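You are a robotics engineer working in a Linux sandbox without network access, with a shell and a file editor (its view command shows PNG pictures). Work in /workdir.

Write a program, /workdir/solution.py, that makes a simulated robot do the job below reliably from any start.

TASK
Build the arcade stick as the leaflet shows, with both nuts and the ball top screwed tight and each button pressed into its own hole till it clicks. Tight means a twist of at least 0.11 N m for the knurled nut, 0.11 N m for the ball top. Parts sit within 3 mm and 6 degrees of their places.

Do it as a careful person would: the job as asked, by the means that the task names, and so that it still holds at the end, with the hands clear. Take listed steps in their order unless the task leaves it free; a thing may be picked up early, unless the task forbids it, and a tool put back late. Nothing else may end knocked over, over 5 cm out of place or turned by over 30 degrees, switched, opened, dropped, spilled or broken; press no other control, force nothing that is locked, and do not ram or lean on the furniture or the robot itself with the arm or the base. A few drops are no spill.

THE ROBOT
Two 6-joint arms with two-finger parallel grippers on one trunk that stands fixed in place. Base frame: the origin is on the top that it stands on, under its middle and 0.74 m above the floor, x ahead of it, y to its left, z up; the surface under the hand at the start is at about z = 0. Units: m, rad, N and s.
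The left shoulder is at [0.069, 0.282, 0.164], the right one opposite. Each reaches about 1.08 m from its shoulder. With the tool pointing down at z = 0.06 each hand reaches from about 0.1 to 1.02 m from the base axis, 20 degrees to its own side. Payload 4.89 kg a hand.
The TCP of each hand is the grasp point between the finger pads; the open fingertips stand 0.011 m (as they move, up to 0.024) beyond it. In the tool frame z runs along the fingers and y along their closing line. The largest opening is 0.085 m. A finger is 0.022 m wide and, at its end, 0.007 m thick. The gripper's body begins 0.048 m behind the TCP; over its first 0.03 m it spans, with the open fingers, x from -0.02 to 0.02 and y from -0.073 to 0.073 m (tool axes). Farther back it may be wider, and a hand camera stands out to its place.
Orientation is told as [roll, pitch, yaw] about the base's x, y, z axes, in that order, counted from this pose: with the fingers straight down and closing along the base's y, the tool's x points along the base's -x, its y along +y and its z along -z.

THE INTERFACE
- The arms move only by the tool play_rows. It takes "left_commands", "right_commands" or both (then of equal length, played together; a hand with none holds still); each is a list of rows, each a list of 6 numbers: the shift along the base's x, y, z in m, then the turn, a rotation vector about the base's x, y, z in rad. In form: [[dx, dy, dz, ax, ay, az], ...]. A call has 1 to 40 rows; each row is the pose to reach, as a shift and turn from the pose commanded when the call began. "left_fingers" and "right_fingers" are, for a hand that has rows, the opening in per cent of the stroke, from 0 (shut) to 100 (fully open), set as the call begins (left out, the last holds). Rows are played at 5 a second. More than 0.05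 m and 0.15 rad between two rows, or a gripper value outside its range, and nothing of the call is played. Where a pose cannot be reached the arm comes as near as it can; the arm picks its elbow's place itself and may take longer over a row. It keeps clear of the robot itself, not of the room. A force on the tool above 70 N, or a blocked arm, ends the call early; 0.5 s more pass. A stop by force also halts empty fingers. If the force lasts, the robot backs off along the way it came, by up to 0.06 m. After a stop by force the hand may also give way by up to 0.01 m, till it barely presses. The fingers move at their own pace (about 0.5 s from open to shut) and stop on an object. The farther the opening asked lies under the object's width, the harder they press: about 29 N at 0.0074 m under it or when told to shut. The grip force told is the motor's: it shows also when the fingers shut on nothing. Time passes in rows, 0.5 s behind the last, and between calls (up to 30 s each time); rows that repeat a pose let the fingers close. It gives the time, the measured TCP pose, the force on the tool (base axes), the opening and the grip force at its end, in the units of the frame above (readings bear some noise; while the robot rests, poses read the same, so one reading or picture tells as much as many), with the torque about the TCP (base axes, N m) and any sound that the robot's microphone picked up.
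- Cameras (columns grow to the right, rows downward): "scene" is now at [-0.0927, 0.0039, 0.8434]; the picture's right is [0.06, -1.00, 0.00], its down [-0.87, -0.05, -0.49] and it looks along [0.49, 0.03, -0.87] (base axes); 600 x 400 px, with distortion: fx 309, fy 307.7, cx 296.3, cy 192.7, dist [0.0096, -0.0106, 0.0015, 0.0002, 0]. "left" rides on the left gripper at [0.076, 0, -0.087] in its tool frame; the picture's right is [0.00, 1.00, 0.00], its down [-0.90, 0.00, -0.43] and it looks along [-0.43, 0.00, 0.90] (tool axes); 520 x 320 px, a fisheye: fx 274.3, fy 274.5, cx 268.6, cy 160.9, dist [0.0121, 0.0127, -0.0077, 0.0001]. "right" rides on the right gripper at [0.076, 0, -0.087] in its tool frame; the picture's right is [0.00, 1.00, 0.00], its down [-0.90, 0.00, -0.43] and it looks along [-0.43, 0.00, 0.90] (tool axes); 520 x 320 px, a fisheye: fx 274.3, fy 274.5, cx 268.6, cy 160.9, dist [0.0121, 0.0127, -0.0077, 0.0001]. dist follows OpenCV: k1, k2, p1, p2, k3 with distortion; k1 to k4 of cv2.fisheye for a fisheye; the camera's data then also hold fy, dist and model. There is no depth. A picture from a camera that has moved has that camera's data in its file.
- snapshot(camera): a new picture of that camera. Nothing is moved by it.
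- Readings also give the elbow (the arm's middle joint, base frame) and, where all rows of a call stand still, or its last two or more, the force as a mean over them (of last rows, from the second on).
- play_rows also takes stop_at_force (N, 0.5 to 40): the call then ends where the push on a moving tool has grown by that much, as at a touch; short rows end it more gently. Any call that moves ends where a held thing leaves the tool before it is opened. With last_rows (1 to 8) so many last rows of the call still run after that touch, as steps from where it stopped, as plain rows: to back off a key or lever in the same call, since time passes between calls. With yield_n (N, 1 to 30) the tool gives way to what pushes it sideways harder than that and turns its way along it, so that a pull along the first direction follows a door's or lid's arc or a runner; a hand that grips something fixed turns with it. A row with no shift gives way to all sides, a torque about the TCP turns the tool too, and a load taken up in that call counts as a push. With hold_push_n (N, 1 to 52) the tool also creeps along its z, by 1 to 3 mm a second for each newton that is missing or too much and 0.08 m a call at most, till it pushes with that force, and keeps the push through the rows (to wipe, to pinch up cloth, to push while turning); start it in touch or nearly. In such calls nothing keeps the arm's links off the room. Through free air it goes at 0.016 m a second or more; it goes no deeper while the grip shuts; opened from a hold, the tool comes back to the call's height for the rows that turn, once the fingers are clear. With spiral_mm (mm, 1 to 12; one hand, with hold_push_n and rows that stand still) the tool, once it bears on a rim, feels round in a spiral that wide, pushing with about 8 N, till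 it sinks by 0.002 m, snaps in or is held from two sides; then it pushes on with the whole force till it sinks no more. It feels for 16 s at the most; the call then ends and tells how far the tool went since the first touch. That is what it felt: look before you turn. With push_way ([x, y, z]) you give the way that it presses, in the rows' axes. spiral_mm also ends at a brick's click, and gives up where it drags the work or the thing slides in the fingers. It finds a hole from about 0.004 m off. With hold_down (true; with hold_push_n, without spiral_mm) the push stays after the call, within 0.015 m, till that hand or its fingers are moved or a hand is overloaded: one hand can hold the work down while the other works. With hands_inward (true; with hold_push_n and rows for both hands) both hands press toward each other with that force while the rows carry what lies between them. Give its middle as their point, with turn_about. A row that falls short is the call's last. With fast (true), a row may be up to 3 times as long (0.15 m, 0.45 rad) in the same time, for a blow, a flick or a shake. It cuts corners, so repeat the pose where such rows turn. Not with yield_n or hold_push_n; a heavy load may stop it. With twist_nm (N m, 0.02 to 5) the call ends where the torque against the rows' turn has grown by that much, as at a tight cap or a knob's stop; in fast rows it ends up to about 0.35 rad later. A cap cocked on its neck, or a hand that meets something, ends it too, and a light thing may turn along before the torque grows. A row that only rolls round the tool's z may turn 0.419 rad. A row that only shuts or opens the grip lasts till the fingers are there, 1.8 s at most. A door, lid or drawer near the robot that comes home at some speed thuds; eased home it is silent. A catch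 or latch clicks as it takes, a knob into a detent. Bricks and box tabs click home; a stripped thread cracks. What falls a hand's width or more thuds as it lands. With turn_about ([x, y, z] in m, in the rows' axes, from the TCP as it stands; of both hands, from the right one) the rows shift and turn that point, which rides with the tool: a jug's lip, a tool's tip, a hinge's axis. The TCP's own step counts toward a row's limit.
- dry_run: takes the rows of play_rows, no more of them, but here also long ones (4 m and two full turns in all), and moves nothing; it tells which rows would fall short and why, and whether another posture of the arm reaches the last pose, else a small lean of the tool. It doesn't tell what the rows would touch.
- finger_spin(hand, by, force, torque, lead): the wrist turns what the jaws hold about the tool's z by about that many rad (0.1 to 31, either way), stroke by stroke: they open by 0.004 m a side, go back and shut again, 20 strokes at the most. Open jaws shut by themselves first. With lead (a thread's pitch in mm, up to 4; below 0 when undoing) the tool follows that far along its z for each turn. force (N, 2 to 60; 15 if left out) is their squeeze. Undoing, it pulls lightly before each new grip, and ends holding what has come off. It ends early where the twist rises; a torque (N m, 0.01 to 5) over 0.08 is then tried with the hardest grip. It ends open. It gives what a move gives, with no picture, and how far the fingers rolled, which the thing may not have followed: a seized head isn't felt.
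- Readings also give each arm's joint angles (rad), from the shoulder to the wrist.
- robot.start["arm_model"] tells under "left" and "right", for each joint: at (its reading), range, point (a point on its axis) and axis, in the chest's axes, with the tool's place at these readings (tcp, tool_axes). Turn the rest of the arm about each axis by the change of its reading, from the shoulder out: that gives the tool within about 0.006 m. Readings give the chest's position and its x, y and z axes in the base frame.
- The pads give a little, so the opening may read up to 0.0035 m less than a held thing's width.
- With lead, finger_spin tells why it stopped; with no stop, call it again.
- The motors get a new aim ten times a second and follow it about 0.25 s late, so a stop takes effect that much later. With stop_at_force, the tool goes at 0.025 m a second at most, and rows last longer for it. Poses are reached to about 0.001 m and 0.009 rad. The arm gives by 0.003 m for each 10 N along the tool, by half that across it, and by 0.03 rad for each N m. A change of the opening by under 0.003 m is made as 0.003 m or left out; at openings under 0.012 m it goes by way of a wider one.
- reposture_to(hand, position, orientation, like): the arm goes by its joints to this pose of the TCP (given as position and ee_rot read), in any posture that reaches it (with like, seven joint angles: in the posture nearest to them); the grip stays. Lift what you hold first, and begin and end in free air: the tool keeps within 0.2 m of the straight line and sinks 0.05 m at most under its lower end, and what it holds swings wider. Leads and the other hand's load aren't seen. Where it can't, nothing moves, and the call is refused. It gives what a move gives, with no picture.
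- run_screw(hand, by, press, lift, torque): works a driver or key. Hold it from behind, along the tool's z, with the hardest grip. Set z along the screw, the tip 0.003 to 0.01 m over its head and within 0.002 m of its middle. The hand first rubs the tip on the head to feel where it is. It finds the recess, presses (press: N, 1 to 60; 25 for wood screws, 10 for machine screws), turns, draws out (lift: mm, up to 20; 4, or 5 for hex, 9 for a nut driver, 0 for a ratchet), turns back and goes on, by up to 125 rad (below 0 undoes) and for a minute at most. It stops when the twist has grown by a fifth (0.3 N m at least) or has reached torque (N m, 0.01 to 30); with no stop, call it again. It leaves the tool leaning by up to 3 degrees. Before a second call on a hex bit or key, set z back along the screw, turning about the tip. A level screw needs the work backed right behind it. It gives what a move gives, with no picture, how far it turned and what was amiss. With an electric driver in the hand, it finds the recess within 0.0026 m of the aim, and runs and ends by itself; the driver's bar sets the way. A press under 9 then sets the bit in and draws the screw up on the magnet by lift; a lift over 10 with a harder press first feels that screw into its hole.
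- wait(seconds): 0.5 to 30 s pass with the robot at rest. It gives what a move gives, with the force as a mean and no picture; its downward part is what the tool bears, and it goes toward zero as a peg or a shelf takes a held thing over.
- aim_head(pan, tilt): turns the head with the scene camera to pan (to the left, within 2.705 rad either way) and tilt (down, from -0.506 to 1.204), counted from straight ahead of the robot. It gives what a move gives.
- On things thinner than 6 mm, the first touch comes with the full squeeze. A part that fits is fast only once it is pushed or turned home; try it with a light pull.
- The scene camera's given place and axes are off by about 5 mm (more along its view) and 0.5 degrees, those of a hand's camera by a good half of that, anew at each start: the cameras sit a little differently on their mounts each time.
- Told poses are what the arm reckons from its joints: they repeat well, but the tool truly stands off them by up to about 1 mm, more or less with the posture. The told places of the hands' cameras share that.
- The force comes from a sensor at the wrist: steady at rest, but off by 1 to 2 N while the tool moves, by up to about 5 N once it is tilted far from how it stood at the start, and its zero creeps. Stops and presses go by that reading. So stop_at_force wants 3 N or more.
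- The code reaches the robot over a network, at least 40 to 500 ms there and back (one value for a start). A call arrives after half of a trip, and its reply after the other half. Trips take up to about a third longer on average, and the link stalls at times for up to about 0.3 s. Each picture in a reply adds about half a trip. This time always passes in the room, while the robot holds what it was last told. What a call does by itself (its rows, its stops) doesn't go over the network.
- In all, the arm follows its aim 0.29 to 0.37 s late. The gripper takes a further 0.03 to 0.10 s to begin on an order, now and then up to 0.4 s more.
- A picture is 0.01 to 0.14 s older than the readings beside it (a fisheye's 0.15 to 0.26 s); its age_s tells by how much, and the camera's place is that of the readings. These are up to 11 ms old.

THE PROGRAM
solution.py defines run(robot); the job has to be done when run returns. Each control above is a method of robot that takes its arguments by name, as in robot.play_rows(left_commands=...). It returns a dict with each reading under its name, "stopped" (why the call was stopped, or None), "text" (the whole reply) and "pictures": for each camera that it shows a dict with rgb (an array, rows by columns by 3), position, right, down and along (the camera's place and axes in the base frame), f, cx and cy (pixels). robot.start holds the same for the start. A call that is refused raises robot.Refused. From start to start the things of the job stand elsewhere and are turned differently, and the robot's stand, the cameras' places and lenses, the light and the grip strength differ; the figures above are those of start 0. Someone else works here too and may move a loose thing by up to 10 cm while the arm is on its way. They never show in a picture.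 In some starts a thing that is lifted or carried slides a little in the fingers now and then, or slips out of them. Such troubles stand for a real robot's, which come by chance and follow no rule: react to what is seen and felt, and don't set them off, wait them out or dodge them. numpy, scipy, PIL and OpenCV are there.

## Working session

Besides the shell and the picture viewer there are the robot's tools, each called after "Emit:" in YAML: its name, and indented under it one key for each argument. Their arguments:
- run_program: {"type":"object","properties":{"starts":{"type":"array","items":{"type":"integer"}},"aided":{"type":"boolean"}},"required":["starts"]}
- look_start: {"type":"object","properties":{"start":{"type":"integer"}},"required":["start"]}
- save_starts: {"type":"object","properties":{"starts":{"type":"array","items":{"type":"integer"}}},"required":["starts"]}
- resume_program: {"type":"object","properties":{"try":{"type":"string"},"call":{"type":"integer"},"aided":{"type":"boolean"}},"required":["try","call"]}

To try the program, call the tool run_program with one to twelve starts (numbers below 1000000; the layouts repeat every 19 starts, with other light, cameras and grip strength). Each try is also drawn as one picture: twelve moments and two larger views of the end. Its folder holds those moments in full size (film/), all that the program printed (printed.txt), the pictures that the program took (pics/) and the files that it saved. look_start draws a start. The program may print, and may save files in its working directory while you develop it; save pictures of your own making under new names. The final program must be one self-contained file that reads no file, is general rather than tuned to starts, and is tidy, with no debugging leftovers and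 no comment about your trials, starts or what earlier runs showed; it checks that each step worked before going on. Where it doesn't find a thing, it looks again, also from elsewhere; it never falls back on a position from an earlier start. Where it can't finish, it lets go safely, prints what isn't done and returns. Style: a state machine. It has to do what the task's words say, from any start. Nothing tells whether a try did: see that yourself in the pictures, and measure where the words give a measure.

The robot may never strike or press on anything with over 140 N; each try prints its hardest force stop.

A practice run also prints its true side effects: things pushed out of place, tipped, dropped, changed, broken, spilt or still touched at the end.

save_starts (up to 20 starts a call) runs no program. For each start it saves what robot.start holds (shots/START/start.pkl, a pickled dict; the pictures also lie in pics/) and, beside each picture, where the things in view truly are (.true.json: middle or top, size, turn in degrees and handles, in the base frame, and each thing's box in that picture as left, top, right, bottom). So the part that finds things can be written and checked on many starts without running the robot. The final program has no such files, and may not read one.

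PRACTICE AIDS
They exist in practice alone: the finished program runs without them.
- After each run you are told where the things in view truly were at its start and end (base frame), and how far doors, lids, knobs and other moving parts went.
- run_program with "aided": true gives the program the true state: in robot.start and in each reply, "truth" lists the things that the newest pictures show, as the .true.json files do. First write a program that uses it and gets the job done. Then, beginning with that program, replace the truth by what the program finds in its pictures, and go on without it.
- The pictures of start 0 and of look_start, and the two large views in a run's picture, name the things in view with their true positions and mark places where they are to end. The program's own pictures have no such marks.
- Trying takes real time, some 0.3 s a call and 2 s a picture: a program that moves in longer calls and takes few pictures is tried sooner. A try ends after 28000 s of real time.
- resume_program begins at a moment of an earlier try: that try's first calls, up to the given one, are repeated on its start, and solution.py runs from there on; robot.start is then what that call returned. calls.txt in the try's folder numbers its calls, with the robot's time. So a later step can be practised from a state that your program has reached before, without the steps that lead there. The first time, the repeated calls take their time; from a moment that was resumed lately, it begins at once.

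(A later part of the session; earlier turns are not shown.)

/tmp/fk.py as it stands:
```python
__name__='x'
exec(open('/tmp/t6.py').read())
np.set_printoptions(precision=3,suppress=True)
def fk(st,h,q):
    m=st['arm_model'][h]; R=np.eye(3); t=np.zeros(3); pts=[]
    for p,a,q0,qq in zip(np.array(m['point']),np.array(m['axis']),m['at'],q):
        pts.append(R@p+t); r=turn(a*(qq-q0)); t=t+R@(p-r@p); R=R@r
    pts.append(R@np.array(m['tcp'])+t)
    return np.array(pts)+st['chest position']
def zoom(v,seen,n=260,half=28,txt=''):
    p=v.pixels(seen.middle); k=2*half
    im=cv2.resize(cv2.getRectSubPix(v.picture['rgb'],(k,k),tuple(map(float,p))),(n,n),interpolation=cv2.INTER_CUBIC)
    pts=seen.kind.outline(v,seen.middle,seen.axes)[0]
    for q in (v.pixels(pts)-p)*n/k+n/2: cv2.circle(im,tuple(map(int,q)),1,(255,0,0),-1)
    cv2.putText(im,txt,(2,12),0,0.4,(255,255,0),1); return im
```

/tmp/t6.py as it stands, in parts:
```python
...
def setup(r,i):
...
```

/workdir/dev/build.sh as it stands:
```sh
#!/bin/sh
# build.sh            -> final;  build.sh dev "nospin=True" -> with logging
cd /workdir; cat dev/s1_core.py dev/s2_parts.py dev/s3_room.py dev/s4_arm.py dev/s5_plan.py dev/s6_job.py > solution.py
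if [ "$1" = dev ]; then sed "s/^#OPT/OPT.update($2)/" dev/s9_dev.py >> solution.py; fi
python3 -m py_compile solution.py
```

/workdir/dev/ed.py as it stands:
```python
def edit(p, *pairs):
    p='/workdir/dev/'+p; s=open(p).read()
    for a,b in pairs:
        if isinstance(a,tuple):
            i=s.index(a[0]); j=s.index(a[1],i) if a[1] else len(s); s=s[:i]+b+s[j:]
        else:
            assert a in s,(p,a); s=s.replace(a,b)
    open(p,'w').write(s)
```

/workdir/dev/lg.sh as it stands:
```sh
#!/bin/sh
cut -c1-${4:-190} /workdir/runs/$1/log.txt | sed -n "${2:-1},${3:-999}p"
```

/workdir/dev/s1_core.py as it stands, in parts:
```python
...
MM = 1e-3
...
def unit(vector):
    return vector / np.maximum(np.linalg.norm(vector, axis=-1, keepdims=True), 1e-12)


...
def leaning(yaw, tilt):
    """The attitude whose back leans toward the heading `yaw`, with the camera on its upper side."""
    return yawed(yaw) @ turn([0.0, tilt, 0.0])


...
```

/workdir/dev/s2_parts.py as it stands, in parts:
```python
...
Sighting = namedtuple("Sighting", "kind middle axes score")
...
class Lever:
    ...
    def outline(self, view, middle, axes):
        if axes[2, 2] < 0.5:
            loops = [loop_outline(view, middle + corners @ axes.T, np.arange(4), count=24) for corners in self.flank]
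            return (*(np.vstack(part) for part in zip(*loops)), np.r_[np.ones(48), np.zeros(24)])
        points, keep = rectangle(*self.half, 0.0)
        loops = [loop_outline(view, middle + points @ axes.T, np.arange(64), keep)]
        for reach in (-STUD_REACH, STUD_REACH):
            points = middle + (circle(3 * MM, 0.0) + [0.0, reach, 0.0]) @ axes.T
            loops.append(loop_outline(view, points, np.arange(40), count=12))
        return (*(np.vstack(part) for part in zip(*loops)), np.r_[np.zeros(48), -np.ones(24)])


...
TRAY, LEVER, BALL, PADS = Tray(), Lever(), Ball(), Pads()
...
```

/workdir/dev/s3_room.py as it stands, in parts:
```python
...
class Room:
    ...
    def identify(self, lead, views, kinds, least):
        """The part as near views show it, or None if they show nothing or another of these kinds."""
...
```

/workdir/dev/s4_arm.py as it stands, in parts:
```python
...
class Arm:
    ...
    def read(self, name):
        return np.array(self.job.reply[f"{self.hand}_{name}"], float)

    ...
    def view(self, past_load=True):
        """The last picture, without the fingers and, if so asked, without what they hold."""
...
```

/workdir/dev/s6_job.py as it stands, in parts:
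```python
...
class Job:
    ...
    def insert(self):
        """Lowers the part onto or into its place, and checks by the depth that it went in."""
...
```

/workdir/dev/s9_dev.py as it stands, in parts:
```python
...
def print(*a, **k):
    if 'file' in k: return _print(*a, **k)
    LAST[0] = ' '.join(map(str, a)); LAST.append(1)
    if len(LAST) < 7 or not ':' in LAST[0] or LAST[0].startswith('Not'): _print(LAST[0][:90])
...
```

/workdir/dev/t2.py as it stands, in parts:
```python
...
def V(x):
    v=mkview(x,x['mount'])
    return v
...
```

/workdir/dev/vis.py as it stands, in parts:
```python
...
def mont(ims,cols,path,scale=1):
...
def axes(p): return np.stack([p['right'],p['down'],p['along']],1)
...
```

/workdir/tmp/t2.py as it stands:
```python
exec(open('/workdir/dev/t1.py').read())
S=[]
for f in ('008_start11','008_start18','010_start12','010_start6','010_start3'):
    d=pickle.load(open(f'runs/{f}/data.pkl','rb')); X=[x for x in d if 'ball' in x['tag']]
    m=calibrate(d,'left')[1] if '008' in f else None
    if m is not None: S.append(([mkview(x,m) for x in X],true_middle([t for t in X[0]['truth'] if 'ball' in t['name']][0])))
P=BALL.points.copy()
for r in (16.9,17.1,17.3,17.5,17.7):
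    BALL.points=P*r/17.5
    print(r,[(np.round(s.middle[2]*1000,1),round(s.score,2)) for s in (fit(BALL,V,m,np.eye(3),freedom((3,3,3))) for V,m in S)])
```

View /tmp/a.png

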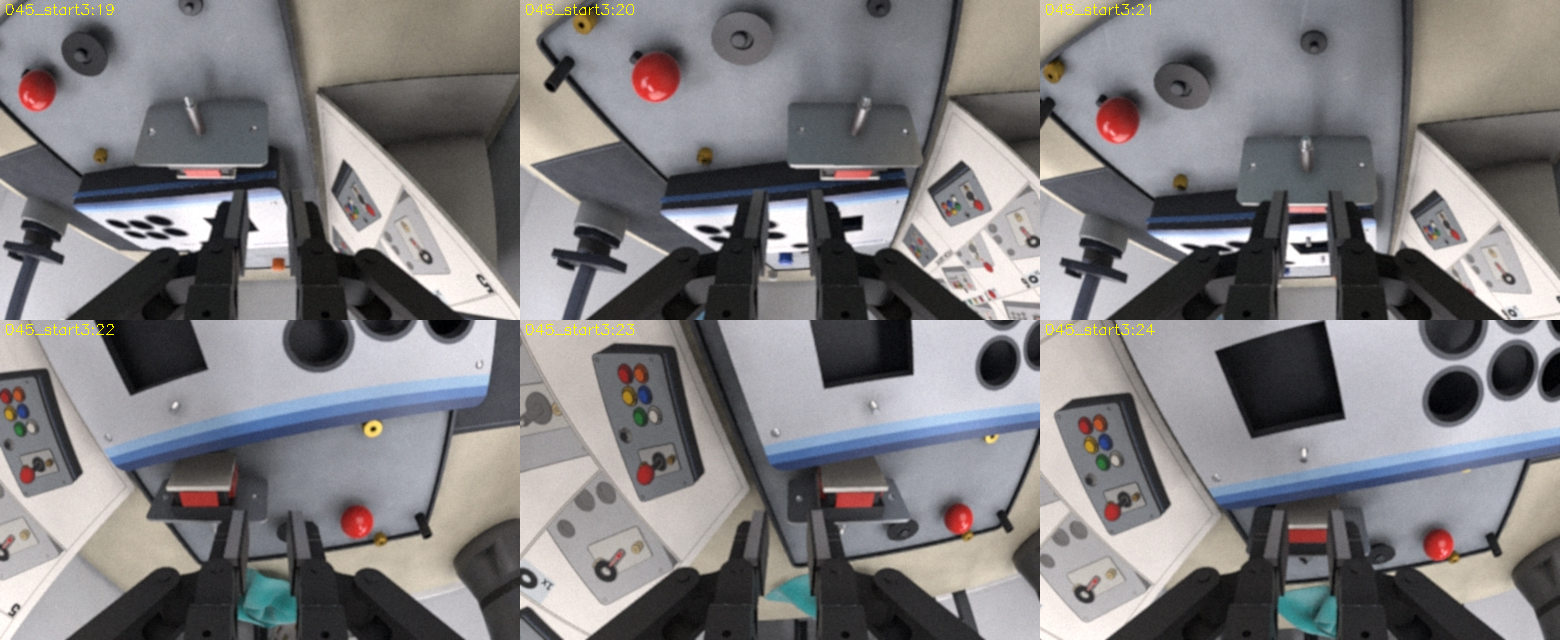

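```bash
cd /workdir; python3 - <<'E'
import sys; sys.path.insert(0,'dev')
from ed import edit
edit('s2_parts.py', ("""        if axes[2, 2] < 0.5:
            loops = [loop_outline""", """        toppled = axes[2, 2] < 0.5
        if toppled and unit(view.eye - middle) @ axes[:, 2] < 0.4:
            loops = [loop_outline"""), ("np.r_[np.zeros(48), -np.ones(24)])", "np.r_[np.zeros(48), np.full(24, toppled - 1.0)])"))
E
dev/build.sh dev "nospin=True,first=[0],resume=1"; cat dev/t2.py | head -20
cat > /tmp/l1.py <<'E'
exec(open('/tmp/fk.py').read())
ims=[]
for run,i0,m,ax in (('045_start3',18,[442.2,165.1,33.2],[22,97,10]),('044_start3',18,[441.3,166,33.2],[20,97,10]),('045_start3',21,[429.8,118.6,33.2],[-22,-97,10]),('045_start3',48,[413.4,171.1,33.2],[19,98,10])):
    d,room,arms,P=setup(run,i0); room.mislaid=LEVER
    lead=Sighting(LEVER,np.array(m)*MM,leaning(math.atan2(ax[1],ax[0]),LEVER.on_side),0.7)
    views=[V(d[i]) for i in range(i0,i0+3)]
    s=room.identify(lead,views,[LEVER],0.0)
    print(run,s.middle/MM,s.axes[:,2],s.score)
    ims+=[zoom(v,s,300,90) for v in views]
mont(ims,6,'/tmp/a.png')
E
python3 /tmp/l1.py
```

```text
import sys,pickle,time,glob; sys.path.insert(0,'/workdir/dev')
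exec(''.join(open(f'/workdir/dev/{n}.py').read() for n in ('s1_core','s2_parts','s3_room','s4_arm','s5_plan','s6_job')))
from vis import mont
np.set_printoptions(precision=1, suppress=True, linewidth=200)
exec(open('/workdir/dev/t1.py').read().split("from vis import mont")[1])
KINDS={k.name:k for k in [LEVER,NUT,COVER,WASHER,BALL,*BUTTONS.values()]}
BASES=[np.array([0.06,0.42,0.164]),np.array([0.06,-0.42,0.164])]
def room_of(x):
    return Room(Sighting(TRAY,*x['tray'],1.0),x['case'],BASES)
def V(x):
    v=mkview(x,x['mount'])
    return v
def truths(x,kind): return [t for t in x['truth'] or [] if kind_of(t) is kind and ('button' in t['name'])==('button' in kind.name)]
045_start3 [441.852 166.184  33.2  ] [0.207 0.973 0.105] 0.5131449164270828
044_start3 [441.988 166.616  33.2  ] [0.21  0.972 0.105] 0.5123334342248275
045_start3 [434.098 120.442  33.2  ] [-0.215 -0.971  0.105] 0.19870345149896715
045_start3 [413.168 172.421  33.2  ] [0.2   0.974 0.105] 0.2687577957207879
```

View /tmp/a.png

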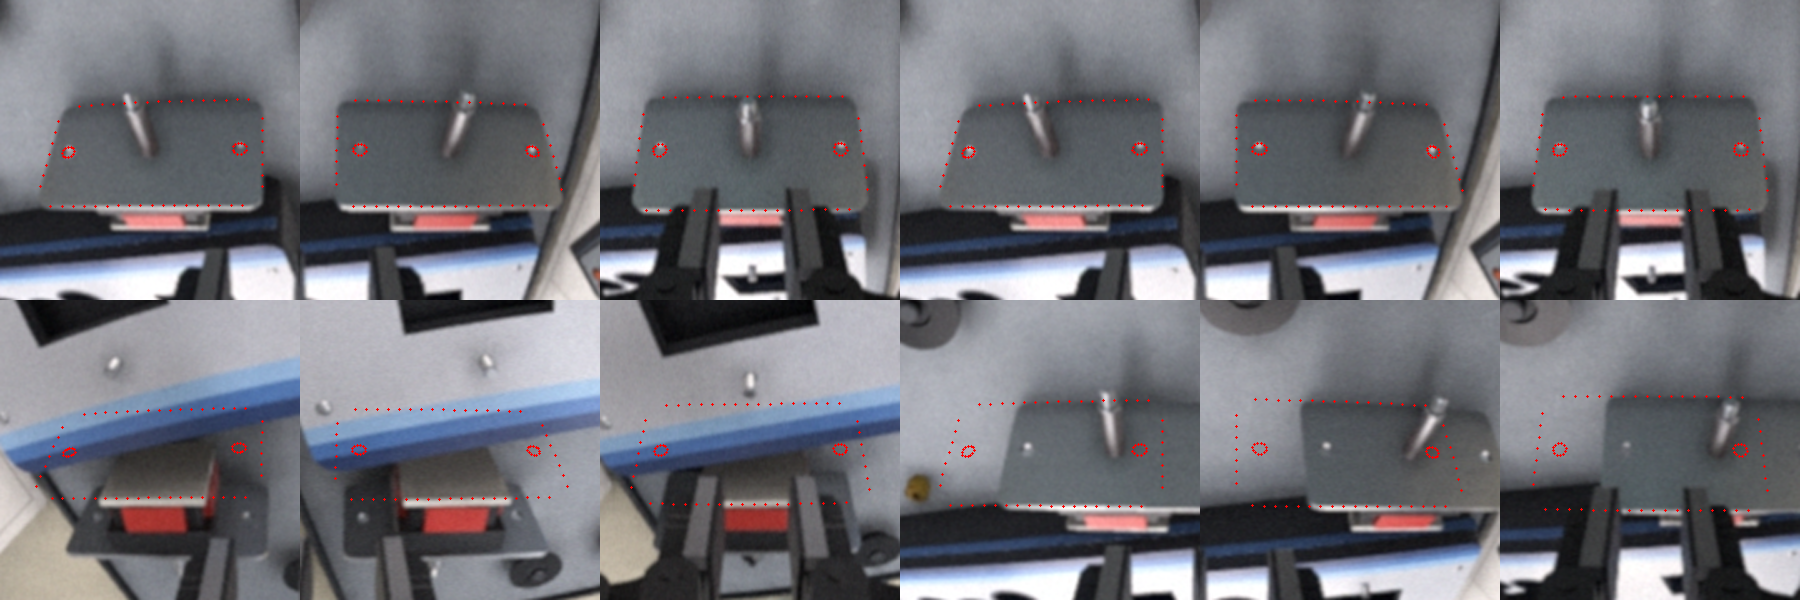

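Emit:
resume_program:
  try: "018_start3"
  call: 81

```text
start 3: the program ran to its end; ended at 354 s after 128 calls; force stops 0; side effects: none; picture: runs/047_start3/film.png
truly, at the start (base frame, m): arcade stick case middle [0.359, 0.02, 0.034], turned -180.0 degrees; lever unit middle [0.42, 0.15, 0.041], turned -90.0 degrees; shaft cover middle [0.234, 0.275, 0.02], turned 35.0 degrees; dust washer middle [0.381, 0.248, 0.018], turned -87.0 degrees; knurled nut middle [0.3, 0.135, 0.012], turned -90.0 degrees; knurled nut middle [0.283, 0.298, 0.012], turned 132.0 degrees; ball top middle [0.315, 0.241, 0.022], turned -99.0 degrees; small start button middle [0.351, -0.16, 0.019], turned 0.0 degrees; green arcade button middle [0.486, -0.34, 0.019], turned -25.0 degrees; yellow arcade button middle [0.431, -0.103, 0.019], turned -87.0 degrees; red arcade button middle [0.165, -0.299, 0.014], turned 75.0 degrees; white arcade button middle [0.206, -0.451, 0.014], turned -164.0 degrees; blue arcade button middle [0.295, -0.235, 0.019], turned -90.0 degrees; orange arcade button middle [0.407, -0.323, 0.019], turned 148.0 degrees; arcade stick leaflet middle [0.625, -0.05, 0.133], turned -90.0 degrees; microfibre cloth middle [0.453, 0.422, 0.019], its own corners [[0.443, 0.489, 0.001], [0.343, 0.423, 0.01], [0.379, 0.401, 0.049], [0.596, 0.422, 0.001]], 28% lying open
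truly, at the end (base frame, m): arcade stick case middle [0.359, 0.02, 0.034], turned -180.0 degrees; lever unit middle [0.421, 0.028, 0.059], turned 0.0 degrees; shaft cover middle [0.234, 0.275, 0.02], turned 35.0 degrees; dust washer middle [0.381, 0.248, 0.018], turned -87.0 degrees; knurled nut middle [0.3, 0.135, 0.012], turned -90.0 degrees; knurled nut middle [0.283, 0.298, 0.012], turned 132.0 degrees; ball top middle [0.315, 0.241, 0.022], turned -99.0 degrees; small start button middle [0.351, -0.16, 0.019], turned 0.0 degrees; green arcade button middle [0.486, -0.34, 0.019], turned -25.0 degrees; yellow arcade button middle [0.431, -0.103, 0.019], turned -87.0 degrees; red arcade button middle [0.165, -0.299, 0.014], turned 75.0 degrees; white arcade button middle [0.206, -0.451, 0.014], turned -164.0 degrees; blue arcade button middle [0.295, -0.235, 0.019], turned -90.0 degrees; orange arcade button middle [0.407, -0.323, 0.019], turned 148.0 degrees; microfibre cloth middle [0.453, 0.422, 0.019], its own corners [[0.443, 0.489, 0.001], [0.343, 0.423, 0.01], [0.379, 0.401, 0.049], [0.596, 0.422, 0.001]], 28% lying open; grey job tray middle [0.37, -0.05, 0.011], turned -90.0 degrees
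The arcade stick is built.
```

```bash
cd /workdir; dev/lg.sh 047_start3 5 40 170
```

```text
72 t253 p21 c2 find lever unit [441.7 166.6  33.2] ax [21 97 10] s0.58
78 t266 p21 c0 pick w 8.8 tilt 30 held [ 12.    0.  -29.5]
    row 6 (left hand): touch z 69.0 w 8.8 F [-1.4  0.7  2.2]
86 t283 p22 c1 set_down at [282.9 180.8  42.1] tilt 54
96 t295 p25 c1 find lever unit [289.6 177.3  37.2] ax [  0   0 100] s0.84
102 t308 p25 c0 pick w 8.8 tilt 0 held [  0.1  -0.  -27.9]
105 t311 p26 c0 carry w 8.8 dx 0.5 lever unit [  0.6  -0.  -27.9] ax [  0   0 100] s0.52
    row 22 (left hand): touch z 83.4 w 8.8 F [ 0.1  0.  -0.9]
108 t319 p26 c0 insert z 83.4
125 t349 p30 c1 verify next_step
127 t354 p30 c0 finish 
```

```bash
cd /workdir; cp -r dev dev_bak_tmp; mkdir -p dev/old/v047; cp dev/s[1-69]*.py dev/old/v047/; rm -rf dev_bak_tmp; ls *.png start0 | head -30
```

```text
a.png
b.png
c.png
m1.png
m2.png

start0:
pics
```

```bash
cd /workdir; dev/build.sh dev ""
```

```text
(no output)
```

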